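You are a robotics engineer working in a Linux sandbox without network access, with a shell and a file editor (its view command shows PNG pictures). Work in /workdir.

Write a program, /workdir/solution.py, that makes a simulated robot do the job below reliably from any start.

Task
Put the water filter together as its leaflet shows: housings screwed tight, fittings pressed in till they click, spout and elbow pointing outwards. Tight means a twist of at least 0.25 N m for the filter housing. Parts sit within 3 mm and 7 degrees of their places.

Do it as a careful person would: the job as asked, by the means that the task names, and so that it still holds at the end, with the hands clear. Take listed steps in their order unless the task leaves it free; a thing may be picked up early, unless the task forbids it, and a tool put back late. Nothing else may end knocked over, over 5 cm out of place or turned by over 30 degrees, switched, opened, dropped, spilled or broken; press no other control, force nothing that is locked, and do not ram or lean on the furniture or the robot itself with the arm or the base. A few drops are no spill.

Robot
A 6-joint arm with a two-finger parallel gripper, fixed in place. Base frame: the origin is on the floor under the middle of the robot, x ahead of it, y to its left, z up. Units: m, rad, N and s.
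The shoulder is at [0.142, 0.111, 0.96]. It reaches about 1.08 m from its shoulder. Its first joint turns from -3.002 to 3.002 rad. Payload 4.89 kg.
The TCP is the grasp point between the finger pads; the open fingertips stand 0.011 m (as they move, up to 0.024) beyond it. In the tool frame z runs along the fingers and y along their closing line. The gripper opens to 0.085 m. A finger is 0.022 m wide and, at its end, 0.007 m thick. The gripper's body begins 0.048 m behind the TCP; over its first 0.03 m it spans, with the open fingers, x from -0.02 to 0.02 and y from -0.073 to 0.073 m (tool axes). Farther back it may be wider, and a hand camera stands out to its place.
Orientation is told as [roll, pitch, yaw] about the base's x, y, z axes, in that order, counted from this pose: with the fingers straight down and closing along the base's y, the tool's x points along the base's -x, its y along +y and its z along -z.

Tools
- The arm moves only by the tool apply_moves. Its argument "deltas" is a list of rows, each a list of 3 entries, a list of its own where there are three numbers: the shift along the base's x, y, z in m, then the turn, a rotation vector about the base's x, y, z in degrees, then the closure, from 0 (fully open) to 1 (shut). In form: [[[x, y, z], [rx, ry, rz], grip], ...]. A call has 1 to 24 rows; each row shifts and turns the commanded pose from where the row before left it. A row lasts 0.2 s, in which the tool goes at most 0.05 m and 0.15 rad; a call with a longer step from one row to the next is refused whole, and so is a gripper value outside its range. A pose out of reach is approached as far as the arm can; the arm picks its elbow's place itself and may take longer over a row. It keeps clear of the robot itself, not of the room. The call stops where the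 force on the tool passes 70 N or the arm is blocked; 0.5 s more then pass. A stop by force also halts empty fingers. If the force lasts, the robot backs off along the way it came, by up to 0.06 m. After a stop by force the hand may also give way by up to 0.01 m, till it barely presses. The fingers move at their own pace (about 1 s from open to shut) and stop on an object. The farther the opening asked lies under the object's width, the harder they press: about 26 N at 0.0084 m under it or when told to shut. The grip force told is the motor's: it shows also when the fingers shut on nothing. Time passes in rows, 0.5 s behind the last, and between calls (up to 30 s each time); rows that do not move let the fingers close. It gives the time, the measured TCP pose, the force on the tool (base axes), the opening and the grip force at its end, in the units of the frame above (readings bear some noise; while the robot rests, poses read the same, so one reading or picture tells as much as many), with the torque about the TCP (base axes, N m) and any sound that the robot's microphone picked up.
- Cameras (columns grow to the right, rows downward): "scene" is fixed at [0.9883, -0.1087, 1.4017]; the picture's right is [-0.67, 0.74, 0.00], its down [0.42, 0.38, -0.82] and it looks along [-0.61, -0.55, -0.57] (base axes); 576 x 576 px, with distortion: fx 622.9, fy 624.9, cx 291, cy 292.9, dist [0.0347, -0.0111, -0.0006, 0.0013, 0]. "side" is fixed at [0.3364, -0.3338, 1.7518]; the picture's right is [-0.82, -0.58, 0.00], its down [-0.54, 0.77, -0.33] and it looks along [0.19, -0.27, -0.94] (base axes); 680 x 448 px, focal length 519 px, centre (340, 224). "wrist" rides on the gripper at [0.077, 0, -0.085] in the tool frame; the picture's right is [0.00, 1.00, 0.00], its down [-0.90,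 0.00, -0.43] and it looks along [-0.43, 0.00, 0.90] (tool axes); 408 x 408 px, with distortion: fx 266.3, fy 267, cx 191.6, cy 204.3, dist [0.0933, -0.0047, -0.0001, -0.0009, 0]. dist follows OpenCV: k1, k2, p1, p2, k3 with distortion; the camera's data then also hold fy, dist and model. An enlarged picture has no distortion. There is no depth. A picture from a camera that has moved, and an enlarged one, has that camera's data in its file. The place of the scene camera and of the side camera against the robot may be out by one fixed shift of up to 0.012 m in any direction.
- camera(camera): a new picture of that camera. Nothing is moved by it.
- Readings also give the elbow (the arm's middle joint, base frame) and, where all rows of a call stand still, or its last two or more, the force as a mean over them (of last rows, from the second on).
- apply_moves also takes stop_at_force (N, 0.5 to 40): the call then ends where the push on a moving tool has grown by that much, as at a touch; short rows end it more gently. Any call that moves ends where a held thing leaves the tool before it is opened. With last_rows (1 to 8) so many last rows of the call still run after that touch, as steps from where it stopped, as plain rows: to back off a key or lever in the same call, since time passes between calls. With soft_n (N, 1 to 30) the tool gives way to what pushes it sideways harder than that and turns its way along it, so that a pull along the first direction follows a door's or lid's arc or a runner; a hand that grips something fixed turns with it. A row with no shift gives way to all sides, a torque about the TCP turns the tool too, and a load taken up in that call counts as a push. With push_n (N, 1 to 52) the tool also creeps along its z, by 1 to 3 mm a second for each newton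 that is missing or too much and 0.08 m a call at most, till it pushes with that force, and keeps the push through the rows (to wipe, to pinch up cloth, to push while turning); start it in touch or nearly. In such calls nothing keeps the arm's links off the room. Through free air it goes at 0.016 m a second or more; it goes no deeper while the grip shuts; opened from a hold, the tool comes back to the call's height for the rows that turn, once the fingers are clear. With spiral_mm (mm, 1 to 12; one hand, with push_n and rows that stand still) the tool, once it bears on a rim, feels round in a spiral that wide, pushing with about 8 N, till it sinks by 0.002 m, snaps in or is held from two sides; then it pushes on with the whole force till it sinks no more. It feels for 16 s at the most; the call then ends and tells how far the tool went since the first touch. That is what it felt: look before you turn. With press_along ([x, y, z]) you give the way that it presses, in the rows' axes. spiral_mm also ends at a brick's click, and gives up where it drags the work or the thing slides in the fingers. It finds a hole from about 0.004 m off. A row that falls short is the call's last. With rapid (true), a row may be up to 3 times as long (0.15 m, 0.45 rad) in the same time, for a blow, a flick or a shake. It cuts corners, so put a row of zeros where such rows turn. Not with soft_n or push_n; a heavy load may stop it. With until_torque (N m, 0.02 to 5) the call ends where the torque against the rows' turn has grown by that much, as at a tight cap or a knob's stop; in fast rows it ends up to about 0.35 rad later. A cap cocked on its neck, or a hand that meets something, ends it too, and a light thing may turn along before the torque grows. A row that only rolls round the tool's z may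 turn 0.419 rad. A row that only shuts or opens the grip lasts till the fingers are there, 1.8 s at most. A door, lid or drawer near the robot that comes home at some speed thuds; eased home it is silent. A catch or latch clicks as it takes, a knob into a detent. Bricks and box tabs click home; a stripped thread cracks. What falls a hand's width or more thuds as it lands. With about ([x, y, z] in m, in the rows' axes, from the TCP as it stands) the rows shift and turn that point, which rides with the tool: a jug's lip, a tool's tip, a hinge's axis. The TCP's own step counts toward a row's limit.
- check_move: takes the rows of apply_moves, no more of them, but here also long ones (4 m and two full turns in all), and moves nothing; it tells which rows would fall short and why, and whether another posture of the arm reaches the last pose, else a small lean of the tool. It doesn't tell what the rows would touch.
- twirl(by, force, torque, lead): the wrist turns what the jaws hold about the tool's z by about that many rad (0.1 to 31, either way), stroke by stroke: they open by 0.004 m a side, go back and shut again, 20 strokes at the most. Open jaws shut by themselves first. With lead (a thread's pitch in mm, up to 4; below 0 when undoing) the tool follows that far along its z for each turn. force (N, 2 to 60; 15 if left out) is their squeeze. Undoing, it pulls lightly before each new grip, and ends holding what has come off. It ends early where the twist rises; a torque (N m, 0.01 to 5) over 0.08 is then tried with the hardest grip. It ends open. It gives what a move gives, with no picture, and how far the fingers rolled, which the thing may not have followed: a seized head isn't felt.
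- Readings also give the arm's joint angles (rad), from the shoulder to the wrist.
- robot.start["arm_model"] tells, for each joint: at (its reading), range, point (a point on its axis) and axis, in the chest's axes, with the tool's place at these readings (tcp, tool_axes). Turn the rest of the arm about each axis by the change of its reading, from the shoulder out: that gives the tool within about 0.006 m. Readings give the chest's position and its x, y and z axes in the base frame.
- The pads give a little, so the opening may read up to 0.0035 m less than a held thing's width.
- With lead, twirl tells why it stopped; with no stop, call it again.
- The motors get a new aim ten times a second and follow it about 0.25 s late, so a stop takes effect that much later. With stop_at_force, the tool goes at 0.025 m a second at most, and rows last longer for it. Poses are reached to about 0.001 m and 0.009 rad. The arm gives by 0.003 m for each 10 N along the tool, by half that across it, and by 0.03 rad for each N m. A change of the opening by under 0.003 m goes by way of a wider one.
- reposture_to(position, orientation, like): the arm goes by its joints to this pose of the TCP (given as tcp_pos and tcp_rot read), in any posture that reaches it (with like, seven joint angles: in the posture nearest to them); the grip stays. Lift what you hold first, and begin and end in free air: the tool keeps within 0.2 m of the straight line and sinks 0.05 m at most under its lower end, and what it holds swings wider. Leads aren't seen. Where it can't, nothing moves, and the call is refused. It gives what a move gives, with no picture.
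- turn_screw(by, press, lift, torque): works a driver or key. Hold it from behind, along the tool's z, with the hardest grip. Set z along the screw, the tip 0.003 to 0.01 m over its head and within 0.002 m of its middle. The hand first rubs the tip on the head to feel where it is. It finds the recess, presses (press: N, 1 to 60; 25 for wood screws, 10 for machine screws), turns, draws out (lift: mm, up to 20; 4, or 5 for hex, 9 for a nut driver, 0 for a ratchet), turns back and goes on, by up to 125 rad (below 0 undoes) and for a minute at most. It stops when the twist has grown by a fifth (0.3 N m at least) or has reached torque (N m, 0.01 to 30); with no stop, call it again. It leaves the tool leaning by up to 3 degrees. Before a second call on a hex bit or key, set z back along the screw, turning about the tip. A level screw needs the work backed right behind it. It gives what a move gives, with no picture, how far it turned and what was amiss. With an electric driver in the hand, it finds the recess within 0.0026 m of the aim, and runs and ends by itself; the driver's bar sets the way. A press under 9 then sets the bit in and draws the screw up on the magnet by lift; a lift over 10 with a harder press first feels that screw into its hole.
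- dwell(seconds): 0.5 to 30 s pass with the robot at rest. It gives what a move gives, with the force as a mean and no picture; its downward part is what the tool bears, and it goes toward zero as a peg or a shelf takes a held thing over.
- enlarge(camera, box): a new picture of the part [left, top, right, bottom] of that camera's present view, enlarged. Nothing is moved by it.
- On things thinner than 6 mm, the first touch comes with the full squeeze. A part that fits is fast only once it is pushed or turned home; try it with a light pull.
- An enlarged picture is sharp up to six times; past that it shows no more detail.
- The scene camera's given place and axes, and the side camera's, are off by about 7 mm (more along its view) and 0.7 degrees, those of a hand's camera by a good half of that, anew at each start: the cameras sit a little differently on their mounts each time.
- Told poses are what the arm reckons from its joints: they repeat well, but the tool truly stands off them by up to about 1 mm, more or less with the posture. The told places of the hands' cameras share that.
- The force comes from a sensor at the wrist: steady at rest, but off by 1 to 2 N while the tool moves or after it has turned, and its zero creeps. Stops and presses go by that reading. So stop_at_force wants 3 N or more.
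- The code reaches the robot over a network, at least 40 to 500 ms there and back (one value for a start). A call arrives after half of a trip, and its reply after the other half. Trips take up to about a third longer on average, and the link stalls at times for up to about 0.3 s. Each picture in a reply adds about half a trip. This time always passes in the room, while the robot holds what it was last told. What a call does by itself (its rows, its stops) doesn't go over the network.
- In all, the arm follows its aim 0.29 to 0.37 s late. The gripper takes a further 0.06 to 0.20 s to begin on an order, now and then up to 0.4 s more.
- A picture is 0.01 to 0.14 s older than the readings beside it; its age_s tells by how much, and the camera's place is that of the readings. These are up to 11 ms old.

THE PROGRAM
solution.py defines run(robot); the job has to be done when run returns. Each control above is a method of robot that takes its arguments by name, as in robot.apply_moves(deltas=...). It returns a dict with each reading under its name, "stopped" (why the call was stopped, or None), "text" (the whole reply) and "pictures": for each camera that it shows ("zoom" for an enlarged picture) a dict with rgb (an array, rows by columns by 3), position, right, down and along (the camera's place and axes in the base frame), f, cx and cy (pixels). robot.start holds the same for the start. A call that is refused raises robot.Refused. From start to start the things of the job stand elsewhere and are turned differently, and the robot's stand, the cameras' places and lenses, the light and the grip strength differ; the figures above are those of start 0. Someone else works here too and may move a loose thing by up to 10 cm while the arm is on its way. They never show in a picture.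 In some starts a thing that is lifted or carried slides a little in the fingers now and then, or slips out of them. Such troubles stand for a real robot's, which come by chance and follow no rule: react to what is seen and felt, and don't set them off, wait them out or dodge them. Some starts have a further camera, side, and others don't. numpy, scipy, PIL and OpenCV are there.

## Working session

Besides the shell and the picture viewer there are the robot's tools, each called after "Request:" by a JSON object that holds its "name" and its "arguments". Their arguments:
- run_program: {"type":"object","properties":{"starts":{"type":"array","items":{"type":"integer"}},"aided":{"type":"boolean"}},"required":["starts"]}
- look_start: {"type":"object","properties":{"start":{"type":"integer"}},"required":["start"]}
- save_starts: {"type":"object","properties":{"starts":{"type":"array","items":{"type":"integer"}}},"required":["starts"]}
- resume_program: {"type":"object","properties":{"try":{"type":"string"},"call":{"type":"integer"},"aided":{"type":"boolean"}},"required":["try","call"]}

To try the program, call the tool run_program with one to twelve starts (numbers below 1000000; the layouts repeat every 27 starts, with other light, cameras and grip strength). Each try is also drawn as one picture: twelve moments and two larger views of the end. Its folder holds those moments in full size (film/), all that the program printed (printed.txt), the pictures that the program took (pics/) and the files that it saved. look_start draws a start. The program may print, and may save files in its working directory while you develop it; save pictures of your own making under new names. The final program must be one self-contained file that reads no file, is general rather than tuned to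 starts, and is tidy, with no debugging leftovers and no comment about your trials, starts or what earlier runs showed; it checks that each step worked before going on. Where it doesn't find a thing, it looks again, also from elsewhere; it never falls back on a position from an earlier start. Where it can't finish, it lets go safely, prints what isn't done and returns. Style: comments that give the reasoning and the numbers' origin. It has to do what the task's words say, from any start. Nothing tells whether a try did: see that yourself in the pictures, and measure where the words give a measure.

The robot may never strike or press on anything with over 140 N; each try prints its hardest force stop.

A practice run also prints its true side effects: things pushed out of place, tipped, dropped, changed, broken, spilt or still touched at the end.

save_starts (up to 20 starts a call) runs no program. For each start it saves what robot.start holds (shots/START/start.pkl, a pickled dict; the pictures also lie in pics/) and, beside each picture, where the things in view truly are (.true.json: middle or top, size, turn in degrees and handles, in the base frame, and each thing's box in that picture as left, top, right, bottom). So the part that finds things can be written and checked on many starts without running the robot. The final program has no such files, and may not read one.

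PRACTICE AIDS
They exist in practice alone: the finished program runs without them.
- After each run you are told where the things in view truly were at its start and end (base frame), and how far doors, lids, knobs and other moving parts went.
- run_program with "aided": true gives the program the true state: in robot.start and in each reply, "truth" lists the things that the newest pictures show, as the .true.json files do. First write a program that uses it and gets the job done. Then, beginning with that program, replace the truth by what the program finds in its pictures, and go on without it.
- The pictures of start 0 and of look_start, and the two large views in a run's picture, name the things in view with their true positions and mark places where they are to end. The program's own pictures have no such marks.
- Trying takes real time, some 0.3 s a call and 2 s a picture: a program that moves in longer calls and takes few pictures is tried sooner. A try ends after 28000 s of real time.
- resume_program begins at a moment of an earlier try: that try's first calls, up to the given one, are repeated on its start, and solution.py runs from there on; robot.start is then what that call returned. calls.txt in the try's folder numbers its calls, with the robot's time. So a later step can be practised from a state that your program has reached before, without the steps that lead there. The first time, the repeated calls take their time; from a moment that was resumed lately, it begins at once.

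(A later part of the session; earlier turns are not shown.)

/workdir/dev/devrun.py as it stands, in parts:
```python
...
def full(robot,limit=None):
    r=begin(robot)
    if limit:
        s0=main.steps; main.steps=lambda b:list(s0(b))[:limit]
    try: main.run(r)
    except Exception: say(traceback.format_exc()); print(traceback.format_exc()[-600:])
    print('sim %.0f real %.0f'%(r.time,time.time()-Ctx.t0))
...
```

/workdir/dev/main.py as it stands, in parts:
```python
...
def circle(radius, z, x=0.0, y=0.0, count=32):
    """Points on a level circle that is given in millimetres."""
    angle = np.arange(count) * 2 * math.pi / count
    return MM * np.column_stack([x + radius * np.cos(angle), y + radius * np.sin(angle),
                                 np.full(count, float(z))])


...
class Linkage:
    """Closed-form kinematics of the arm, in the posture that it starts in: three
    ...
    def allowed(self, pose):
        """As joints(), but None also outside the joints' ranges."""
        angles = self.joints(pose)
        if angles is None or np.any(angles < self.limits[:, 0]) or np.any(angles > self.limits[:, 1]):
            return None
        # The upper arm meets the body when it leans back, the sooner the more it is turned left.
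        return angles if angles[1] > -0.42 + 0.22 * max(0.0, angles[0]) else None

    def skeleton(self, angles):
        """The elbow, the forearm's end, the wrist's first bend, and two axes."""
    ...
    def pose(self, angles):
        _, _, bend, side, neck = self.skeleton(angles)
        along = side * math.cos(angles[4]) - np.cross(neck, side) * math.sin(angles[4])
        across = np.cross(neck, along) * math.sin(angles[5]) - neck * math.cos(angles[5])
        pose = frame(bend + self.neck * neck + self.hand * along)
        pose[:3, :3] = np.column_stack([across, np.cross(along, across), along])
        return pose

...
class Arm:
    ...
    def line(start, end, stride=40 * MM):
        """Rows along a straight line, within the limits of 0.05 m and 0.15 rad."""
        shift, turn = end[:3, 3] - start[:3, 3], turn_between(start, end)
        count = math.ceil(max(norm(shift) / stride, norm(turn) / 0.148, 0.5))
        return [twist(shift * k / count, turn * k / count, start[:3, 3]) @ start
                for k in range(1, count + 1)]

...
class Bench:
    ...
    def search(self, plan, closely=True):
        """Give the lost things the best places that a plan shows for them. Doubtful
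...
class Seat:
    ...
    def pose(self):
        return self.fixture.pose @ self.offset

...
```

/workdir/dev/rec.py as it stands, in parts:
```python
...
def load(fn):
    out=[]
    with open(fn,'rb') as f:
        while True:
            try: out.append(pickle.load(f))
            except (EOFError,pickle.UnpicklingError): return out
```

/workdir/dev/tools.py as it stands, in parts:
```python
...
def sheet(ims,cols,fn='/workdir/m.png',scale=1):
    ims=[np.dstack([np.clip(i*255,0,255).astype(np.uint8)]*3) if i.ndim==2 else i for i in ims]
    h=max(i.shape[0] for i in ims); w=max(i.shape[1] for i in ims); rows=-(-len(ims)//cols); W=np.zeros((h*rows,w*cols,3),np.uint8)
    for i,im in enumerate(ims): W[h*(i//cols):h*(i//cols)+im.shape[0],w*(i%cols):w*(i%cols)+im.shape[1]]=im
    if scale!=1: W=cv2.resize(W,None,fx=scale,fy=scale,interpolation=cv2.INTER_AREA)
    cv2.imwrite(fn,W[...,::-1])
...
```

```bash
cd /workdir/dev; cat devrun.py tools.py t_pics.py t_why.py t_plan.py lg.sh; cat ../solution.py
```

```text
"""dev only: runs main with logging against the truth, and state snapshots."""
import sys,time,pickle,os,traceback; sys.path.insert(0,'/workdir/dev')
import main; from main import *
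from rec import Recorder
NAMES={'seal':'housing seal','bung':'cartridge bung','housing':'filter housing'}
class Ctx: job=None; truth=None; r=None; log=None; t0=0
def say(*a):
    Ctx.log.write('%4d %4.0f '%(Ctx.r.n,Ctx.r.time)+' '.join(str(x) for x in a)+'\n'); Ctx.log.flush()
def f(v,k=1e3): return '['+' '.join('%.1f'%(x*k) for x in np.ravel(v))+']'
def vs(kind,pose):
    T=[t for t in (Ctx.r.truth or []) if t['name']==NAMES.get(kind.name,kind.name)]
    if not T or pose is None: return ''
    c=place(pose,kind.centre); t=min(T,key=lambda t:norm(c-t['centre']))
    return 'err'+f(c-t['centre'])+' tilt %.0f/%.0f'%(tilt(pose)/DEG,t['tilt'])
def state():
    j=Ctx.job; b=j.bench; h=j.handler; al=[b.base,b.rack,b.rods]+b.things
    return dict(n=Ctx.r.n,poses=[t.pose for t in al],mounted=[t.mounted for t in al],held=al.index(b.held) if b.held else None,in_hand=h.in_hand,first_fit=h.first_fit,
        middle=h.move.hold.middle if h.move else None,mount=j.arm.mount,gains=j.arm.gains,pose=j.arm.pose,closure=j.arm.closure,opening=j.arm.opening)
def snap(tag,**k):
    with open('states.pkl','ab') as o: pickle.dump(dict(state(),tag=tag,**k),o)
def wrap_(cls,name,after=None,before=None):
    fn=getattr(cls,name)
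    def w(s,*a,**k):
        b=before(s,*a,**k) if before else None
        try: r=fn(s,*a,**k)
        except Trouble as e:
            if not hasattr(e,'seen'): e.seen=1; say('TROUBLE in',name,e); snap('trouble')
            raise
        if after: after(s,r,b,*a,**k)
        return r
    setattr(cls,name,w)
scores=[]
def install():
    m0=main.match
    def match_(*a,**k):
        r=m0(*a,**k); scores.append(r); return r
    main.match=match_
    best=lambda:'best %.2f'%max([s for s,_ in scores],default=0)
    clear=lambda *a,**k:scores.clear()
    wrap_(Arm,'picture',lambda s,r,b,*a,**k:snap('picture',caller=sys._getframe(2).f_code.co_name))
    wrap_(Bench,'explore',lambda s,r,b:[say('mount',f(s.arm.mount[:3,3]))]+[say('INIT',t.kind.name,'LOST' if t.pose is None else f(t.centre)+vs(t.kind,t.pose)) for t in [s.base]+s.things])
    wrap_(Bench,'search',lambda s,r,b,*a,**k:say('search; lost:',[t.kind.name for t in s.lost()]))
    wrap_(Bench,'check',lambda s,r,b,*a:r and say('check lost',[t.kind.name for t in r]))
    wrap_(Bench,'study',lambda s,r,b,t:say('study',t.kind.name,r,best(),'moved'+f(t.centre-b)+vs(t.kind,t.pose) if r else f(b)),lambda s,t:(clear(),t.centre)[1])
    def pre_take(s,t,m):
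        say('take',t.kind.name,'cost %.1f'%m.cost,'%d,%d,%d,%.0f'%(*m.hold.family[:3],m.hold.family[3]*1e3),'lean %.0f,%.0f'%tuple(tilt(e.pose@m.hold.tool@DOWN)/DEG for e in (m.source,m.target)),'play',m.source.play,'->',m.seat and (m.seat.fixture.kind.name,f(m.seat.offset[:3,3]))); clear()
    wrap_(Handler,'take',lambda s,r,b,t,m:say('  hover',f((t.pose-m.source.pose)[:2,3]),'open %.1f/%.1f'%(s.arm.reply['opening']*1e3,m.hold.grip.width*1e3),'settle',f(place(s.arm.pose@s.in_hand,t.kind.centre)-t.centre),f(turn_between(t.pose,s.arm.pose@s.in_hand),1/DEG),'scores %.2f %.2f'%(scores[-3][0],scores[-2][0]),vs(t.kind,s.arm.pose@s.in_hand)),pre_take)
    wrap_(Handler,'watch',lambda s,r,b:say('  watch',best(),'slid',f(place(s.arm.pose@s.in_hand,s.kind.centre)-place(s.arm.pose@b,s.kind.centre)),f(turn_between(s.arm.pose@b,s.arm.pose@s.in_hand),1/DEG),'open %.1f'%(s.arm.reply['opening']*1e3),vs(s.kind,s.arm.pose@s.in_hand)),lambda s:(clear(),s.in_hand)[1])
    wrap_(Handler,'sight',lambda s,r,b,*a:say('  sight',f(r[:2])))
    wrap_(Handler,'press',lambda s,r,b,home,force:say('  press',force,'left',f((s.arm.pose-home)[:3,3]),'F',f(s.arm.reply['ft_force'],1),repr(s.arm.heard.split()[-3:])))
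    wrap_(Handler,'screw',lambda s,r,b:say('  screwed'))
    wrap_(Arm,'take',lambda s,r,b,reply:'strokes' in reply and say('  twirl',reply.get('fingers rolled'),reply['strokes'],r,'z %.1f'%(reply['tcp_pos'][2]*1e3-b*1e3),reply.get('heard','')),lambda s,reply:s.pose[2,3])
    for n in ('bring','set_in','line_up','let_go','give_back'): wrap_(Handler,n)
    t0=main.refine
    wrap_(Job,'inspect',lambda s,r,b,t,seat,pose:say('  inspect ok',best(),vs(t.kind,pose)),clear)
    wrap_(Job,'advance')
    wrap_(Job,'mount',lambda s,r,b,k,seat:(say('MOUNT',k.name,r,'real %.0f'%(time.time()-Ctx.t0)),snap('mounted')),lambda s,k,seat:snap('begin'))
    i0=Job.__init__
    def init(s,robot): i0(s,robot); Ctx.job=s
    Job.__init__=init
def begin(robot):
    Ctx.r=Recorder(robot); Ctx.log=open('log.txt','w'); Ctx.t0=time.time(); install(); return Ctx.r
def full(robot,limit=None):
    r=begin(robot)
    if limit:
        s0=main.steps; main.steps=lambda b:list(s0(b))[:limit]
    try: main.run(r)
    except Exception: say(traceback.format_exc()); print(traceback.format_exc()[-600:])
    print('sim %.0f real %.0f'%(r.time,time.time()-Ctx.t0))
def resumed(robot,run,call,limit=None):
    from rec import load
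    S=[s for s in load(f'/workdir/runs/{run}/states.pkl') if s['n']==call][-1]
    first=load(f'/workdir/runs/{run}/replies.pkl')[0][2]
    r=begin(robot); now=r.start; r.start=first
    j=Job(r); j.arm.reply=now; b=j.bench; b.surveyed=True
    for t,p,m in zip([b.base,b.rack,b.rods]+b.things,S['poses'],S['mounted']): t.pose,t.mounted=p,m
    j.arm.mount,j.arm.gains,j.arm.pose,j.arm.closure=S['mount'],S['gains'],S['pose'],S['closure']
    r.n=call
    try:
        for k,seat in list(steps(b))[sum(S['mounted']):limit]:
            if not j.mount(k,seat): break
        j.stand_clear()
    except Exception: say(traceback.format_exc()); print(traceback.format_exc()[-600:])
import sys,pickle,json,time; sys.path.insert(0,'/workdir/dev')
from main import *
from rec import load
RACKS={0:(.396,-.487,180),1:(.382,.498,270),3:(.444,-.442,180),4:(.385,.501,270),5:(.394,.442,270),6:(.447,-.438,180),7:(.389,-.444,180),8:(.406,.458,268),9:(.374,-.229,225),10:(.448,-.489,180),11:(.498,-.44,180),12:(.394,.469,270),13:(.397,.507,270),14:(.455,-.505,180),15:(.488,.45,270),16:(.392,.504,270)}
def views_of(run,mount=np.eye(4),gains=(1,1,1)):
    out=[]; opening=.085
    for name,k,r in load(f'/workdir/runs/{run}/replies.pkl'):
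        if 'opening' in r: opening=round(r['opening'],3)
        if name=='enlarge' and k['camera']=='wrist':
            v=View(r['pictures']['zoom'],mount,gains); v.tool=v.told@inv(CAMERA); v.hand=[(s,v.tool) for s in hand_solids(opening)]; v.truth=r.get('truth'); out.append(v)
    return out
def sheet(ims,cols,fn='/workdir/m.png',scale=1):
    ims=[np.dstack([np.clip(i*255,0,255).astype(np.uint8)]*3) if i.ndim==2 else i for i in ims]
    h=max(i.shape[0] for i in ims); w=max(i.shape[1] for i in ims); rows=-(-len(ims)//cols); W=np.zeros((h*rows,w*cols,3),np.uint8)
    for i,im in enumerate(ims): W[h*(i//cols):h*(i//cols)+im.shape[0],w*(i%cols):w*(i%cols)+im.shape[1]]=im
    if scale!=1: W=cv2.resize(W,None,fx=scale,fy=scale,interpolation=cv2.INTER_AREA)
    cv2.imwrite(fn,W[...,::-1])
def draw(v,items,scale=1,others=(),crop=None):
    im=cv2.resize(v.rgb,None,fx=scale,fy=scale,interpolation=cv2.INTER_CUBIC)
    for kind,pose in items:
        for u in (v.project(outline(v,kind,pose,others)[0])+.5)*scale-.5:
            cv2.circle(im,(int(u[0]*16),int(u[1]*16)),10,(255,0,255),-1,cv2.LINE_AA,4)
    return im
class Replay:
    """feeds recorded replies; raises StopIteration at the end"""
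    class Refused(Exception): pass
    def __init__(s,run):
        s.log=load(f'/workdir/runs/{run}/replies.pkl'); s.start=s.log[0][2]; s.i=1
    def __getattr__(s,name):
        def call(**k):
            s.last=(name,k)
            if s.i>=len(s.log): raise StopIteration(name,k)
            n,kk,r=s.log[s.i]; s.i+=1
            assert n==name,(s.i,n,name)
            return r
        return call
KINDS={k.name:k for k in list(CARTRIDGES.values())+[SEAL,BUNG,METER,STOPPER,VALVE,ELBOW,SPOUT,BASE]}
KINDS.update({'housing seal':SEAL,'cartridge bung':BUNG,'filter housing':HOUSING})
STARTS=(0,1,2,3,5,6,8,9,10,11,14,15)
def calibrated(n):
    mount,g,base=pickle.load(open('/workdir/dev/cal010.pkl','rb'))[n]
    V=views_of(f'010_start{n}',mount,g)
    T=load(f'/workdir/runs/010_start{n}/replies.pkl')[0][2]['truth']
    return V,base,T
def zooms(V,c):
    return [v for v in V if v.f>400 and norm(v.project(np.array(c))-v.size/2)<60]
def bench_at(run,call=None,tag=None):
    S=[s for s in load(f'/workdir/runs/{run}/states.pkl') if (call is None or s['n']<=call) and (tag is None or s['tag']==tag)][-1]
    with open(f'/workdir/runs/{run}/replies.pkl','rb') as f: first=pickle.load(f)[2]
    class R: start=first
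    b=Bench(Arm(R())); b.surveyed=True; al=[b.base,b.rack,b.rods]+b.things
    for t,p,m in zip(al,S['poses'],S['mounted']): t.pose,t.mounted=p,m
    if S['held'] is not None: b.held=al[S['held']]
    b.arm.mount,b.arm.gains,b.arm.pose=S['mount'],S['gains'],S['pose']; b.arm.reply=dict(first,opening=S['opening']); b.S=S
    return b
def view_at(run,call,cache={}):
    if run not in cache: cache[run]=(load(f'/workdir/runs/{run}/replies.pkl'),load(f'/workdir/runs/{run}/states.pkl'))
    L,SS=cache[run]; S=[s for s in SS if s['n']==call and s['tag']=='picture'][0]
    v=View(L[call][2]['pictures']['zoom'],S['mount'],S['gains']); v.hand=[(s,S['pose']) for s in hand_solids(S['opening'])]; v.S=S; v.truth=L[call][2].get('truth')
    return v
"""t_pics.py run call call ... : the pictures with believed outlines"""
from tools import *
run=sys.argv[1]; ims=[]
for c in sys.argv[2:]:
    plain=c.endswith('p'); c=int(c.rstrip('p'))
    calls=[s['n'] for s in load(f'/workdir/runs/{run}/states.pkl') if s['tag']=='picture']; c=min(calls,key=lambda n:abs(n-c))
    v=view_at(run,c); S=v.S; kinds=[BASE,RACK,RODS]+LOOSE; items=[]
    for i,(k,p) in enumerate(zip(kinds,S['poses'])):
        if i==S['held']: p=S['pose']@S['in_hand']
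        if p is not None and not plain: items.append((k,p))
    im=draw(v,items); im=cv2.resize(im,(440,440),interpolation=cv2.INTER_AREA); cv2.putText(im,'%d %s'%(c,S['caller']),(4,14),0,.5,(0,255,0)); ims.append(im)
sheet(ims,3)
from t_plan import *
def why(P,t,poses,most,head,play=.0035):
    kind=t.kind; b=P.bench; ob=P.obstacles; L=least_lean(kind,poses,most); res={}
    fam={}
    for h,l in zip(holds(kind),L):
        if np.isfinite(l): fam.setdefault(h.family,[]).append(h)
    for f,hs in fam.items():
        h=min(hs,key=lambda h:h.cost); c=res.setdefault(f[:3],Counter())
        for p in poses:
            tool=p@h.tool; a=P.arm.linkage.allowed(tool)
            if a is None: c['reach']+=1; continue
            if P.arm.linkage.allowed(shifted(tool,head*UP)) is None: c['head']+=1; continue
            hand,arm=P.arm.body(tool,a,sweep(h.grip.width,play))
            if over_table(hand)<FLOOR_GAP-1e-4: c['table']+=1; continue
            if over_table(arm)<0: c['armtable']+=1; continue
            hand[:,2]+=SIDE_GAP-FLOOR_GAP+1e-4
            g1,g2=ob.gaps(hand),ob.gaps(arm); g=np.minimum(g1,g2); i=np.argmin(g)
            if g[i]<SIDE_GAP: c[('arm-' if g2[i]<g1[i] else '')+(ob.owners[i].kind.name.split()[-1] if ob.owners[i] else 'furn')]+=1; continue
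            c['OK' if passes(kind,p,h,play) else 'itself']+=1
    out={}
    for f,c in res.items(): out.setdefault((f[:2],'OK' if 'OK' in c else '/'.join(sorted(c))),[]).append(f[2])
    return '; '.join('%d,%d %s %s'%(*k[0],k[1],sorted(v) if len(v)<3 else '%d..%d'%(min(v),max(v))) for k,v in sorted(out.items()))
if __name__=='__main__':
    b=bench_at(sys.argv[1],int(sys.argv[2])); kind,seat=list(steps(b))[sum(t.mounted for t in b.things)]
    for t in b.loose():
        if t.kind is kind:
            P=Planner(b,t); print('dist %.3f'%norm((t.centre-P.arm.linkage.shoulder)[:2]),'tilt %.1f'%(tilt(t.pose)/DEG),'rack',np.round(place(inv(b.rack.pose),t.centre)*1e3,1))
            print(' pick',why(P,t,likenesses(kind,t.pose),62*DEG,.03))
    print(' put',why(P,t,seat.poses(kind),78*DEG,seat.stations[0]))
"""kinematic dry run of the planner on stored scenes"""
from t_search import *
import os; DEBUG=os.environ.get('D')
def bench_of(n):
    class R: start=pickle.load(open(f'/workdir/shots/{n}/start.pkl','rb'))
    b=Bench(Arm(R())); b.surveyed=True
    for t,p in zip([b.base,b.rack,b.rods]+b.things,pickle.load(open(f'/workdir/dev/scene{n}.pkl','rb'))): t.pose=p
    return b
if __name__=='__main__':
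  for n in map(int,sys.argv[1:]):
    b=bench_of(n); out=[]; t00=time.time()
    for kind,seat in steps(b):
        c=[t for t in b.loose() if t.kind is kind]
        if not c: out.append('none:'+kind.name); continue
        t=c[0]; s=kind.name.split()[-1][:4]+':'
        if b.on_top(t,t.pose): s+='UNDER '
        for k in range(4):
            t0=time.time(); P=Planner(b,t); m=P.towards(seat)
            if DEBUG and (m is None or DEBUG in kind.name): import t_why; print(s,' pick',t_why.why(P,t,likenesses(kind,t.pose),62*DEG,.03),'\n put',t_why.why(P,t,seat.poses(kind),93*DEG,seat.stations[0]))
            if m is None: s+='FAIL'; t.pose=seat.pose; break
            p=m.target.pose
            s+='%.1f(%d,%d%s)'%(m.cost,tilt(m.source.pose@m.hold.tool@DOWN)/DEG+.5,tilt(p@m.hold.tool@DOWN)/DEG+.5,('t' if m.source.play<.005 else '')+('p' if m.hold.family[0]>=len(kind.grips) else ''))
            if time.time()-t0>4: s+='[%ds]'%(time.time()-t0)
            t.pose=p
            if kind.is_round and tilt(p)>1.8: t.pose=frame((*t.centre[:2],TABLE),heading(p[:3,2]))@kind.rests[1]
            if m.seat is seat: break
            s+='>' if m.seat.depth else '_>'
        if kind is HOUSING and not Planner(b,t).transfer(None,only=lambda h:h.family[2:]==(0,0)): s+='NOVERT'
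        t.mounted=True; out+=[s] if len(s)>15 or 'FAIL' in s else []
    print(n,'%ds'%(time.time()-t00),' '.join(out),flush=True)
# usage: lg.sh run from to
awk -v a=$2 -v b=$3 '$1>=a && $1<=b' /workdir/runs/$1/log.txt | grep -v "INIT" | cut -c1-165 | sed 's/filter //; s/cartridge/cart/g; s/  */ /g'
import sys; sys.path.insert(0,'/workdir/dev')
from main import *
import pickle,re,time
def run(robot):
    arm=Arm(robot); L=arm.linkage; rng=np.random.default_rng(int(abs(robot.start['tcp_pos'][0])*1e4)); out=[]; t0=time.time()
    while len(out)<900 and time.time()-t0<330:
        a=rng.uniform(-2.0,2.0); r=rng.uniform(.3,.62); z=rng.uniform(.75,1.2); lean=rng.choice([rng.uniform(0,40),rng.uniform(30,80)])*DEG
        T=frame((.06+r*math.cos(a),r*math.sin(a),z),rng.uniform(-3.14,3.14),lean)@frame(yaw=rng.uniform(-3.14,3.14))@DOWN
        q=L.joints(T)
        if q is None or abs(q[5])>2.9 or not .35<q[4]<2.8 or abs(q[0])>2.15: continue
        q0=L.joints(arm.pose); mid=q.copy(); mid[:3]=(np.clip(q[0],-1.6,1.6),.3,1.5); mid[3]=mid[1]+mid[2]-(q[1]+q[2]-q[3])
        qs=list(np.linspace(q0,mid,9))[1:]+list(np.linspace(mid,q,7))[1:]
        rows=[]; p=arm.pose
        for x in qs:
            P=L.pose(x); rows.append([(P[:3,3]-p[:3,3]).tolist(),(turn_between(p,P)/DEG).tolist(),0.0]); p=P
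        try: t=robot.check_move(deltas=rows)['text']
        except robot.Refused as e: t='REFUSED '+str(e)
        out.append((np.array(qs),t))
    pickle.dump(out,open('probe.pkl','wb')); print(len(out))
```

```bash
cd /workdir/dev; cat rec.py; cat > t_probe.py <<'E'
from tools import *
import re
D=[]
for n in (0,1): D+= [(n,)+x for x in pickle.load(open(f'/workdir/runs/015_start{n}/probe.pkl','rb'))]
print(len(D))
c=Counter(re.sub(r'[-\d.]+','#',t)[:260] for _,_,t in D)
for k,v in c.most_common(14): print(v,k)
E
OMP_NUM_THREADS=1 python t_probe.py; python - <<'E'
import pickle
for n in (0,1,2,3):
    s=pickle.load(open(f'/workdir/shots/{n}/start.pkl','rb')); print(n,s['chest position'],s['chest axes'],s['arm_model']['point'][0],s['tcp_pos'])
E
```

```text
"""dev only: record every call and reply."""
import pickle, time, numpy as np
class Recorder:
    def __init__(s, robot):
        s._r=robot; s.start=robot.start; s.Refused=robot.Refused; s.f=open('replies.pkl','wb'); s.n=0; s.time=0; s.truth=robot.start.get('truth')
        pickle.dump(('start',{},robot.start),s.f); s.f.flush(); s.t0=time.time()
    def __getattr__(s,name):
        fn=getattr(s._r,name)
        def call(**k):
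            s.n+=1; r=fn(**k); s.time=r.get('time',s.time); s.truth=r.get('truth') or s.truth
            pickle.dump((name,k,r),s.f); s.f.flush()
            return r
        return call
def load(fn):
    out=[]
    with open(fn,'rb') as f:
        while True:
            try: out.append(pickle.load(f))
            except (EOFError,pickle.UnpicklingError): return out
1528
1384 every row is in reach
43 would fall short: row # (row #: the arm would meet the robot's body; short by # m and # rad; no clear posture reaches the last pose from here; it does with the tool turned by [#, #, #] rad about the base axes)
39 would fall short: row #, # (row #: the arm would meet the robot's body; short by # m and # rad; no clear posture reaches the last pose from here; it does with the tool turned by [#, #, #] rad about the base axes)
13 would fall short: row #, # (row #: the arm would meet the robot's body; short by # m and # rad; another posture of the arm reaches the last pose)
13 would fall short: row #, #, # (row #: the arm would meet the robot's body; short by # m and # rad; another posture of the arm reaches the last pose)
9 would fall short: row # (row #: the arm would meet the robot's body; short by # m and # rad; another posture of the arm reaches the last pose)
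9 would fall short: row #, #, # (row #: the arm would meet the robot's body; short by # m and # rad; no clear posture reaches the last pose from here; it does with the tool turned by [#, #, #] rad about the base axes)
5 would fall short: row #, #, #, #, #, #, #, # (row #: the arm would meet the robot's body; short by # m and # rad; no clear posture reaches the last pose from here; it does with the tool turned by [#, #, #] rad about the base axes)
4 would fall short: row #, #, #, #, #, #, # (row #: the arm would meet the robot's body; short by # m and # rad; no clear posture reaches the last pose from here; it does with the tool turned by [#, #, #] rad about the base axes)
3 would fall short: row #, #, #, #, #, #, # (row #: the arm would meet the robot's body; short by # m and # rad; another posture of the arm reaches the last pose)
3 would fall short: row # (row #: joint # at its end (# is at the shoulder); short by # m and # rad; another posture of the arm reaches the last pose)
1 would fall short: row #, # (row #: the arm would meet the robot's body; short by # m and # rad; no clear posture reaches the last pose from here)
1 would fall short: row #, #, #, #, #, # (row #: the arm would meet the robot's body; short by # m and # rad; another posture of the arm reaches the last pose)
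1 would fall short: row #, #, #, #, #, # (row #: the arm would meet the robot's body; short by # m and # rad; no clear posture reaches the last pose from here; it does with the tool turned by [#, #, #] rad about the base axes)
0 [-0.0, -0.0, 0.9602] [[1.0, 0.0, 0.0], [0.0, 1.0, 0.0], [0.0, 0.0, 1.0]] [0.06, 0.0, 0.0] [0.5881, -0.2208, 1.0584]
1 [-0.0, -0.0001, 0.96] [[1.0, 0.0, 0.0], [0.0, 1.0, 0.0], [0.0, 0.0, 1.0]] [0.06, 0.0, 0.0] [0.4689, 0.3598, 1.0673]
2 [0.0, -0.0, 0.9599] [[1.0, 0.0, 0.0], [0.0, 1.0, 0.0], [0.0, 0.0, 1.0]] [0.06, 0.0, 0.0] [0.3362, -0.4965, 1.0173]
3 [0.0001, 0.0, 0.9599] [[1.0, 0.0, 0.0], [0.0, 1.0, 0.0], [0.0, 0.0, 1.0]] [0.06, 0.0, 0.0] [0.0046, -0.6079, 1.0634]
```

```bash
cd /workdir/dev; cat > t_probe.py <<'E'
from tools import *
import re
def data():
    good,bad=[],[]
    for n in (0,1):
        for qs,t in pickle.load(open(f'/workdir/runs/015_start{n}/probe.pkl','rb')):
            if t.startswith('every'): good+=list(qs[8:]); continue
            if 'body' not in t: continue
            m=re.search(r'\(row (\d+)',t); k=int(m.group(1))
            rows=[int(x) for x in re.search(r'row ([\d, ]+)\(',t).group(1).replace(',',' ').split()]
            short=float(re.search(r'short by ([\d.]+) m',t).group(1))
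            bad.append((qs[k-1],qs[k-2],k,rows,short)); good+=list(qs[8:k-1])
    return np.array(good),bad
if __name__=='__main__':
    good,bad=data(); L=Linkage(pickle.load(open('/workdir/shots/0/start.pkl','rb')))
    print(len(good),len(bad),Counter(b[2] for b in bad))
    print(bad[0][2:],bad[1][2:])
    n=0
    for q,p,k,rows,short in sorted(bad,key=lambda b:b[0][0]):
        T=L.pose(q); al=L.allowed(T) is not None
        if al:
            j,e,bend,side,neck=L.skeleton(q); n+=1
            print(np.round(q[:5],2),k,'short',short,'tcp',np.round(T[:3,3],2),'end',np.round(e,2),'bend',np.round(bend,2))
    print(n)
E
OMP_NUM_THREADS=1 python t_probe.py; python - <<'E'
import cv2,numpy as np
ims=[cv2.resize(cv2.imread(f),(520,520)) for f in ('/workdir/shots/0/pics/000_scene.png','/workdir/shots/1/pics/000_scene.png','/workdir/shots/9/pics/000_scene.png')] 
cv2.imwrite('/workdir/m.png',np.hstack(ims))
E
ls /workdir/shots/0/pics /workdir/runs/014_start0 /workdir/runs/014_start0/film
```

```text
8842 141 Counter({13: 53, 14: 52, 12: 22, 8: 8, 7: 5, 9: 1})
(13, [13, 14], 0.028) (13, [13, 14], 0.015)
[-1.9  -0.38  2.23  2.22  0.9 ] 14 short 0.042 tcp [ 0.21 -0.45  1.1 ] end [-0.01 -0.21  1.25] bend [ 0.12 -0.25  1.25]
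[-1.89 -0.21  1.83  1.7   1.62] 13 short 0.004 tcp [ 0.04 -0.44  1.13] end [-0.03 -0.29  1.36] bend [ 0.09 -0.33  1.36]
[-1.89 -0.23  2.43  2.4   1.56] 13 short 0.045 tcp [ 0.08 -0.39  0.92] end [-0.01 -0.21  1.14] bend [ 0.12 -0.25  1.14]
[-1.88 -0.22  1.86  2.03  1.41] 12 short 0.005 tcp [ 0.08 -0.51  1.16] end [-0.03 -0.28  1.35] bend [ 0.1  -0.32  1.35]
[-1.88 -0.27  2.14  2.    1.29] 12 short 0.018 tcp [ 0.13 -0.43  1.04] end [-0.02 -0.25  1.25] bend [ 0.11 -0.29  1.25]
[-1.88 -0.05  2.41  2.55  1.03] 13 short 0.018 tcp [ 0.19 -0.45  0.92] end [-0.02 -0.24  1.11] bend [ 0.11 -0.28  1.11]
[-1.28  0.3   1.5   2.82  2.75] 8 short 0.049 tcp [ 0.15 -0.64  1.31] end [ 0.2  -0.49  1.28] bend [ 0.33 -0.45  1.28]
[-0.99  0.28  1.51  1.43  2.63] 7 short 0.012 tcp [ 0.3  -0.5   1.13] end [ 0.34 -0.42  1.28] bend [ 0.45 -0.34  1.28]
[-0.88  0.3   1.5   1.06  2.64] 8 short 0.004 tcp [ 0.32 -0.44  1.12] end [ 0.38 -0.39  1.28] bend [ 0.49 -0.3   1.28]
[-0.82  0.9   2.58  4.12  2.77] 14 short 0.02 tcp [ 0.22 -0.31  0.84] end [ 0.2  -0.15  0.85] bend [ 0.3  -0.06  0.85]
[-0.57  0.3   1.5   0.75  2.73] 8 short 0.038 tcp [ 0.41 -0.33  1.14] end [ 0.49 -0.28  1.28] bend [ 0.56 -0.16  1.28]
[-0.34  0.3   1.5   2.59  2.66] 8 short 0.011 tcp [ 0.65 -0.29  1.27] end [ 0.54 -0.17  1.28] bend [ 0.58 -0.04  1.28]
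[0.21 0.73 1.78 1.36 2.63] 14 short 0.031 tcp [0.51 0.02 0.82] end [0.56 0.11 0.96] bend [0.54 0.24 0.96]
[0.57 0.28 1.51 1.94 2.64] 7 short 0.045 tcp [0.62 0.27 1.18] end [0.48 0.27 1.28] bend [0.41 0.38 1.28]
[0.64 0.3  1.5  1.26 2.65] 8 short 0.021 tcp [0.53 0.26 1.13] end [0.47 0.3  1.28] bend [0.39 0.41 1.28]
[0.92 0.3  1.5  1.87 2.59] 8 short 0.008 tcp [0.49 0.45 1.16] end [0.37 0.4  1.28] bend [0.26 0.48 1.28]
[0.96 0.64 1.49 1.44 2.6 ] 12 short 0.04 tcp [0.46 0.44 0.93] end [0.4  0.48 1.09] bend [0.29 0.56 1.09]
[0.98 0.28 1.51 2.72 2.6 ] 7 short 0.028 tcp [0.49 0.51 1.28] end [0.34 0.42 1.28] bend [0.23 0.49 1.28]
[1.24 0.28 1.51 2.46 2.59] 7 short 0.066 tcp [0.34 0.6  1.24] end [0.22 0.47 1.28] bend [0.1  0.52 1.28]
[1.32 0.28 1.51 2.56 2.6 ] 7 short 0.045 tcp [0.29 0.62 1.26] end [0.18 0.49 1.28] bend [0.05 0.52 1.28]
[1.6  0.3  1.5  0.67 2.67] 8 short 0.034 tcp [0.13 0.45 1.14] end [0.05 0.51 1.28] bend [-0.09  0.5   1.28]
[1.6  0.3  1.5  1.57 2.76] 8 short 0.14 tcp [0.13 0.59 1.17] end [0.05 0.51 1.28] bend [-0.09  0.5   1.28]
[1.66 0.37 1.53 1.24 2.62] 9 short 0.058 tcp [0.09 0.53 1.08] end [0.01 0.52 1.23] bend [-0.12  0.51  1.23]
[1.93 0.37 2.07 2.3  2.55] 12 short 0.068 tcp [-0.05  0.48  0.91] end [-0.08  0.38  1.06] bend [-0.21  0.33  1.06]
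24
/workdir/runs/014_start0:
calls.txt
film
film.png
log.txt
pics
printed.txt
replies.pkl
solution.py
states.pkl

/workdir/runs/014_start0/film:
00_0s.png
01_35s.png
02_91s.png
03_131s.png
04_196s.png
05_284s.png
06_353s.png
07_495s.png
08_684s.png
09_853s.png
10_1039s.png
11_1190s.png

/workdir/shots/0/pics:
000_scene.json
000_scene.png
000_scene.true.json
000_side.json
000_side.png
000_side.true.json
000_wrist.json
000_wrist.png
000_wrist.true.json
```

```bash
cd /workdir/dev; cat > t_probe2.py <<'E'
from t_probe import *
good,bad=data(); L=Linkage(pickle.load(open('/workdir/shots/0/start.pkl','rb')))
B=np.array([b[0] for b in bad]); B=B[B[:,4]<2.55]; G=good[good[:,4]<2.55]
W,H=900,700; im=np.full((H,W,3),255,np.uint8)
px=lambda q:(int(W/2+q[0]*200),int(H/2+100-q[1]*300))
for q in G: cv2.circle(im,px(q),1,(0,160,0),-1)
for q in B: cv2.circle(im,px(q),3,(255,0,0),-1)
for x in (-2,-1,0,1,2): cv2.line(im,(int(W/2+x*200),0),(int(W/2+x*200),H),(180,180,180))
for y in (-.5,0,.5,1): cv2.line(im,(0,int(H/2+100-y*300)),(W,int(H/2+100-y*300)),(180,180,180))
sheet([im],1)
for q in sorted(B,key=lambda q:q[0]):
    if q[1]>0 : 
        j,e,bend,side,neck=L.skeleton(q); print(np.round(q,2),'tcp',np.round(L.pose(q)[:3,3],2),'end',np.round(e,2),'bend',np.round(bend,2), 'wrist', np.round(bend+L.neck*neck,2))
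print('q4 bad min', np.sort([b[0][4] for b in bad if b[0][4]>2.3])[:8])
E
OMP_NUM_THREADS=1 python t_probe2.py
```

```text
[-2.1   0.78  0.95  0.86  1.59  1.1 ] tcp [-0.12 -0.55  0.97] end [-0.29 -0.59  1.2 ] bend [-0.17 -0.66  1.2 ] wrist [-0.2  -0.71  1.13]
[-2.05  0.18  1.32  1.13  1.67  1.44] tcp [-0.06 -0.47  1.15] end [-0.16 -0.41  1.41] bend [-0.04 -0.48  1.41] wrist [-0.08 -0.56  1.37]
[-2.05  0.16  2.07  1.9   0.79 -1.42] tcp [ 0.14 -0.51  0.95] end [-0.11 -0.33  1.14] bend [ 0.   -0.4   1.14] wrist [-0.04 -0.48  1.11]
[-2.04  0.63  1.08  0.63  1.71 -0.36] tcp [-0.07 -0.47  1.05] end [-0.23 -0.57  1.25] bend [-0.11 -0.63  1.25] wrist [-0.13 -0.67  1.16]
[-2.04  0.08  1.95  1.82  0.41  2.2 ] tcp [ 0.17 -0.57  1.09] end [-0.11 -0.34  1.21] bend [ 0.01 -0.4   1.21] wrist [-0.04 -0.49  1.19]
[-2.04  0.24  1.95  1.52  1.52  1.33] tcp [ 0.03 -0.38  0.89] end [-0.13 -0.38  1.14] bend [-0.01 -0.44  1.14] wrist [-0.05 -0.51  1.08]
[-2.03  0.01  2.46  2.43  1.59 -2.15] tcp [ 0.02 -0.36  0.83] end [-0.05 -0.22  1.08] bend [ 0.07 -0.28  1.08] wrist [ 0.02 -0.37  1.08]
[-2.03  0.68  0.99  0.45  1.34 -1.59] tcp [ 0.02 -0.51  1.08] end [-0.23 -0.59  1.25] bend [-0.11 -0.65  1.25] wrist [-0.13 -0.68  1.16]
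[-2.02  0.11  1.54  1.4   0.7  -0.26] tcp [ 0.13 -0.58  1.17] end [-0.13 -0.39  1.35] bend [-0.01 -0.45  1.35] wrist [-0.05 -0.54  1.32]
[-2.02  0.24  1.99  2.56  1.87  1.85] tcp [-0.13 -0.55  0.95] end [-0.12 -0.37  1.13] bend [ 0.   -0.43  1.13] wrist [-0.04 -0.51  1.16]
[-2.01  0.53  1.54  1.49  1.32 -1.81] tcp [ 0.02 -0.55  0.89] end [-0.18 -0.51  1.14] bend [-0.06 -0.56  1.14] wrist [-0.09 -0.64  1.08]
[-2.01  0.02  1.84  1.42  1.45  2.27] tcp [ 0.05 -0.41  1.02] end [-0.1  -0.35  1.28] bend [ 0.02 -0.4   1.28] wrist [-0.02 -0.49  1.23]
[-2.    0.2   1.64  1.07  1.96 -0.61] tcp [-0.06 -0.36  1.04] end [-0.13 -0.42  1.27] bend [-0.01 -0.48  1.27] wrist [-0.04 -0.54  1.2 ]
[-2.    0.65  1.35  1.45  1.54  1.5 ] tcp [-0.05 -0.58  0.88] end [-0.2  -0.56  1.14] bend [-0.07 -0.61  1.14] wrist [-0.11 -0.69  1.08]
[-1.99  0.55  1.98  2.45  1.81 -1.48] tcp [-0.09 -0.51  0.76] end [-0.12 -0.41  1.  ] bend [-0.   -0.46  1.  ] wrist [-0.04 -0.55  1.  ]
[-1.98  0.26  1.44  1.44  1.09 -1.78] tcp [ 0.07 -0.59  1.08] end [-0.14 -0.46  1.32] bend [-0.02 -0.51  1.32] wrist [-0.05 -0.6   1.29]
[-1.98  0.31  2.39  2.84  0.68 -2.83] tcp [ 0.19 -0.51  0.88] end [-0.06 -0.27  1.01] bend [ 0.06 -0.33  1.01] wrist [ 0.03 -0.42  1.03]
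[-1.98  0.41  1.19  0.35  1.55 -0.21] tcp [ 0.04 -0.39  1.17] end [-0.16 -0.52  1.34] bend [-0.04 -0.57  1.34] wrist [-0.05 -0.6   1.25]
[-1.98  0.54  1.07  1.09  1.69 -2.62] tcp [-0.07 -0.57  1.06] end [-0.18 -0.56  1.31] bend [-0.06 -0.61  1.31] wrist [-0.09 -0.69  1.27]
[-1.97  0.21  2.33  3.88  0.93 -1.48] tcp [ 0.11 -0.59  1.11] end [-0.06 -0.28  1.05] bend [ 0.06 -0.34  1.05] wrist [ 0.05 -0.36  1.15]
[-1.96  0.59  2.26  3.47  1.87  1.51] tcp [-0.1  -0.55  0.81] end [-0.07 -0.32  0.94] bend [ 0.05 -0.37  0.94] wrist [ 0.02 -0.45  1.  ]
[-1.96  0.55  1.76  1.47  1.12  2.58] tcp [ 0.12 -0.48  0.84] end [-0.13 -0.47  1.06] bend [-0.01 -0.52  1.06] wrist [-0.04 -0.59  0.98]
[-1.96  0.36  2.34  2.9   1.13  0.91] tcp [ 0.11 -0.51  0.81] end [-0.06 -0.29  1.  ] bend [ 0.06 -0.34  1.  ] wrist [ 0.03 -0.43  1.02]
[-1.95  0.48  1.64  0.81  1.82  0.54] tcp [ 0.01 -0.33  0.98] end [-0.14 -0.49  1.13] bend [-0.01 -0.54  1.13] wrist [-0.02 -0.57  1.03]
[-1.95  0.36  1.94  2.04  1.1  -0.79] tcp [ 0.11 -0.54  0.86] end [-0.1  -0.41  1.1 ] bend [ 0.02 -0.46  1.1 ] wrist [-0.02 -0.55  1.07]
[-1.95  0.27  1.67  1.17  1.58  0.71] tcp [ 0.04 -0.4   0.98] end [-0.12 -0.45  1.23] bend [ 0.01 -0.49  1.23] wrist [-0.02 -0.56  1.16]
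[-1.95  0.41  1.7   2.1   1.62  1.93] tcp [-0.05 -0.61  0.91] end [-0.13 -0.47  1.15] bend [-0.   -0.52  1.15] wrist [-0.04 -0.61  1.15]
[-1.94  0.3   2.11  2.65  1.33  1.02] tcp [ 0.05 -0.57  0.87] end [-0.08 -0.36  1.07] bend [ 0.05 -0.41  1.07] wrist [ 0.01 -0.5   1.1 ]
[-1.94  0.3   1.87  1.5   1.57  1.85] tcp [ 0.05 -0.4   0.89] end [-0.1  -0.42  1.14] bend [ 0.02 -0.47  1.14] wrist [-0.   -0.54  1.08]
[-1.94  0.28  1.71  1.29  1.67  1.35] tcp [ 0.02 -0.41  0.96] end [-0.11 -0.44  1.21] bend [ 0.02 -0.49  1.21] wrist [-0.01 -0.56  1.14]
[-1.93  0.35  1.75  0.85  1.16  0.33] tcp [ 0.17 -0.37  1.  ] end [-0.11 -0.45  1.16] bend [ 0.02 -0.5   1.16] wrist [ 0.   -0.53  1.07]
[-1.92  0.48  2.04  2.49  2.17 -0.35] tcp [-0.12 -0.49  0.82] end [-0.08 -0.4   1.02] bend [ 0.04 -0.44  1.02] wrist [ 0.01 -0.54  1.02]
[-1.92  0.37  1.49  1.48  1.14  2.18] tcp [ 0.1  -0.59  1.  ] end [-0.12 -0.5   1.24] bend [ 0.01 -0.54  1.24] wrist [-0.02 -0.63  1.21]
[-1.92  0.31  1.77  2.    1.56 -1.29] tcp [ 0.   -0.57  0.93] end [-0.1  -0.44  1.18] bend [ 0.03 -0.49  1.18] wrist [-0.01 -0.58  1.17]
[-1.91  0.12  2.46  2.06  0.9   1.97] tcp [ 0.24 -0.33  0.83] end [-0.03 -0.24  1.05] bend [ 0.1  -0.29  1.05] wrist [ 0.07 -0.37  1.  ]
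[-1.91  0.37  1.9   1.4   2.05 -1.65] tcp [-0.04 -0.34  0.89] end [-0.09 -0.43  1.1 ] bend [ 0.04 -0.47  1.1 ] wrist [ 0.02 -0.53  1.03]
[-1.9   0.3   2.47  3.02  1.77 -1.77] tcp [ 0.   -0.43  0.8 ] end [-0.03 -0.25  1.  ] bend [ 0.1 -0.3  1. ] wrist [ 0.07 -0.39  1.03]
[-1.9   0.35  1.84  2.35  2.09 -2.39] tcp [-0.12 -0.57  0.94] end [-0.09 -0.44  1.13] bend [ 0.04 -0.48  1.13] wrist [ 0.   -0.58  1.15]
[-1.35  0.4   2.83  3.76  2.26 -2.  ] tcp [ 0.11 -0.31  0.85] end [ 0.09 -0.13  0.96] bend [ 0.22 -0.1   0.96] wrist [ 0.24 -0.18  1.01]
[-1.34  0.87  2.63  4.75  1.68  2.31] tcp [ 0.27 -0.41  0.89] end [ 0.1  -0.18  0.87] bend [ 0.23 -0.15  0.87] wrist [ 0.24 -0.18  0.96]
[-0.71  0.15  2.83  3.31  1.38  2.87] tcp [ 0.4  -0.06  0.8 ] end [ 0.16 -0.08  0.99] bend [0.24 0.02 0.99] wrist [ 0.31 -0.04  1.03]
[-0.35  0.29  2.81  2.44  0.87  2.2 ] tcp [0.25 0.24 0.77] end [ 0.19 -0.05  0.98] bend [0.23 0.08 0.98] wrist [0.31 0.05 0.91]
[-0.2   0.43  2.84  3.46  1.   -0.06] tcp [0.37 0.21 0.78] end [ 0.18 -0.03  0.96] bend [0.21 0.11 0.96] wrist [0.31 0.09 0.98]
[1.01 0.1  2.82 2.72 1.04 1.35] tcp [-0.06  0.29  0.78] end [0.13 0.11 1.  ] bend [0.02 0.18 1.  ] wrist [0.07 0.26 0.98]
q4 bad min [2.35812897 2.5348448  2.5505552  2.59343891 2.59360847 2.59552482
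 2.59617064 2.59750807]
```

View /workdir/m.png

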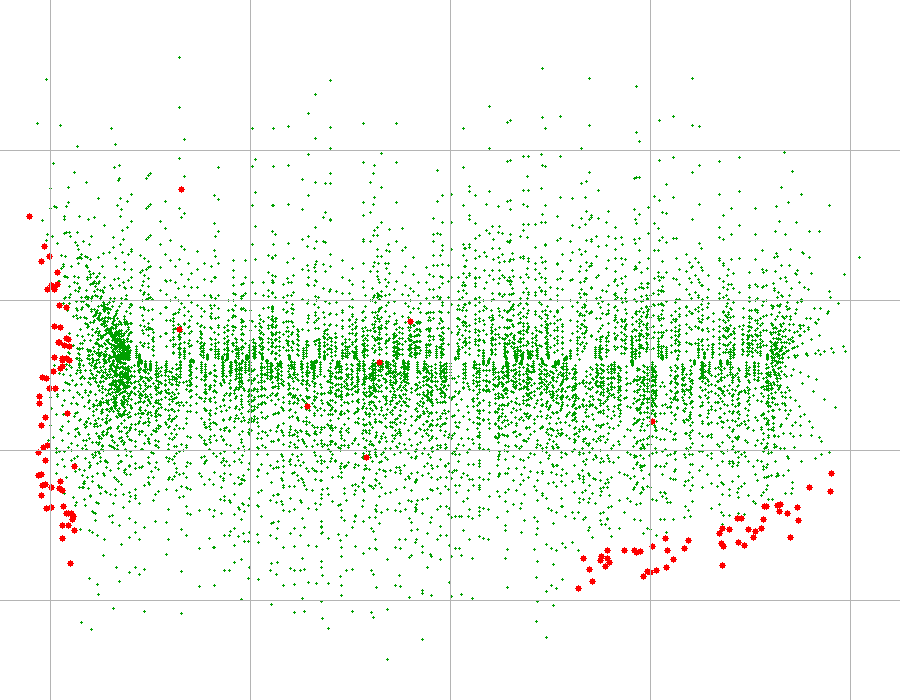

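```bash
cd /workdir/dev; grep -h "TROUBLE" ../runs/01[34]_start*/log.txt | cut -c10-110 | sort | uniq -c | sort -rn | head -30; cat > t_probe3.py <<'E'
from t_probe import *
good,bad=data(); L=Linkage(pickle.load(open('/workdir/shots/0/start.pkl','rb')))
for name,Q in (('good',good),('bad',[b[0] for b in bad])):
    R=[]
    for q in Q:
        j,e,bend,side,neck=L.skeleton(q); r=norm((e-L.shoulder)[:2])
        if r<.29 and e[2]<.97 and abs(q[0])<1.8: R.append((round(r,3),round(e[2],2),round(q[0],2),round(q[2],2)))
    print(name,len(R),sorted(R)[:24])
print(np.sort(good[:,2])[-10:]); print(L.limits)
E
OMP_NUM_THREADS=1 python t_probe3.py | sed 's/np.float64//g'
```

```text
     24  TROUBLE in advance found no way to take it
      8  TROUBLE in advance it is nowhere to be seen
      7  TROUBLE in study out of reach
      4  TROUBLE in advance the spout is not where it was
      1  TROUBLE in set_in it does not enter its seat
      1  TROUBLE in press it met nothing where its seat should be
      1  TROUBLE in bring stopped in row 7: the held thing left the tool; the commanded pose is now the measu
      1  TROUBLE in bring out of reach
      1  TROUBLE in advance the inlet elbow is not where it was
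      1  TROUBLE in advance the bung is not where it was
good 46 [((0.149), (0.95), (1.37), (2.78)), ((0.155), (0.92), (-1.59), (2.76)), ((0.167), (0.86), (-0.38), (2.67)), ((0.176), (0.9), (-0.87), (2.69)), ((0.177), (0.89), (-0.08), (2.68)), ((0.178), (0.87), (0.68), (2.65)), ((0.182), (0.93), (-1.29), (2.69)), ((0.186), (0.9), (-0.24), (2.66)), ((0.19), (0.96), (0.91), (2.68)), ((0.209), (0.92), (-0.71), (2.62)), ((0.211), (0.91), (0.07), (2.61)), ((0.214), (0.96), (-0.2), (2.62)), ((0.216), (0.97), (-1.35), (2.61)), ((0.218), (0.8), (-0.27), (2.47)), ((0.218), (0.89), (-0.36), (2.58)), ((0.223), (0.95), (-1.09), (2.59)), ((0.232), (0.94), (-1.19), (2.57)), ((0.233), (0.96), (0.95), (2.57)), ((0.233), (0.96), (1.37), (2.57)), ((0.238), (0.92), (-1.59), (2.55)), ((0.25), (0.86), (-0.38), (2.47)), ((0.257), (0.73), (0.7), (2.28)), ((0.257), (0.91), (-0.87), (2.49)), ((0.258), (0.9), (-0.08), (2.48))]
bad 4 [((0.127), (0.96), (-0.2), (2.84)), ((0.129), (0.96), (-1.35), (2.83)), ((0.188), (0.87), (-1.34), (2.63)), ((0.203), (0.85), (-0.82), (2.58))]
[2.72055795 2.72142316 2.72518952 2.7552681  2.75619226 2.76210912
 2.76491519 2.76598071 2.77818472 2.78342077]
[[-1.9         1.95      ]
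 [-1.57806     1.87477   ]
 [ 0.2         2.78234   ]
 [-1.07192     4.68475   ]
 [ 0.35        2.79159265]
 [-2.97433     2.97433   ]]
```

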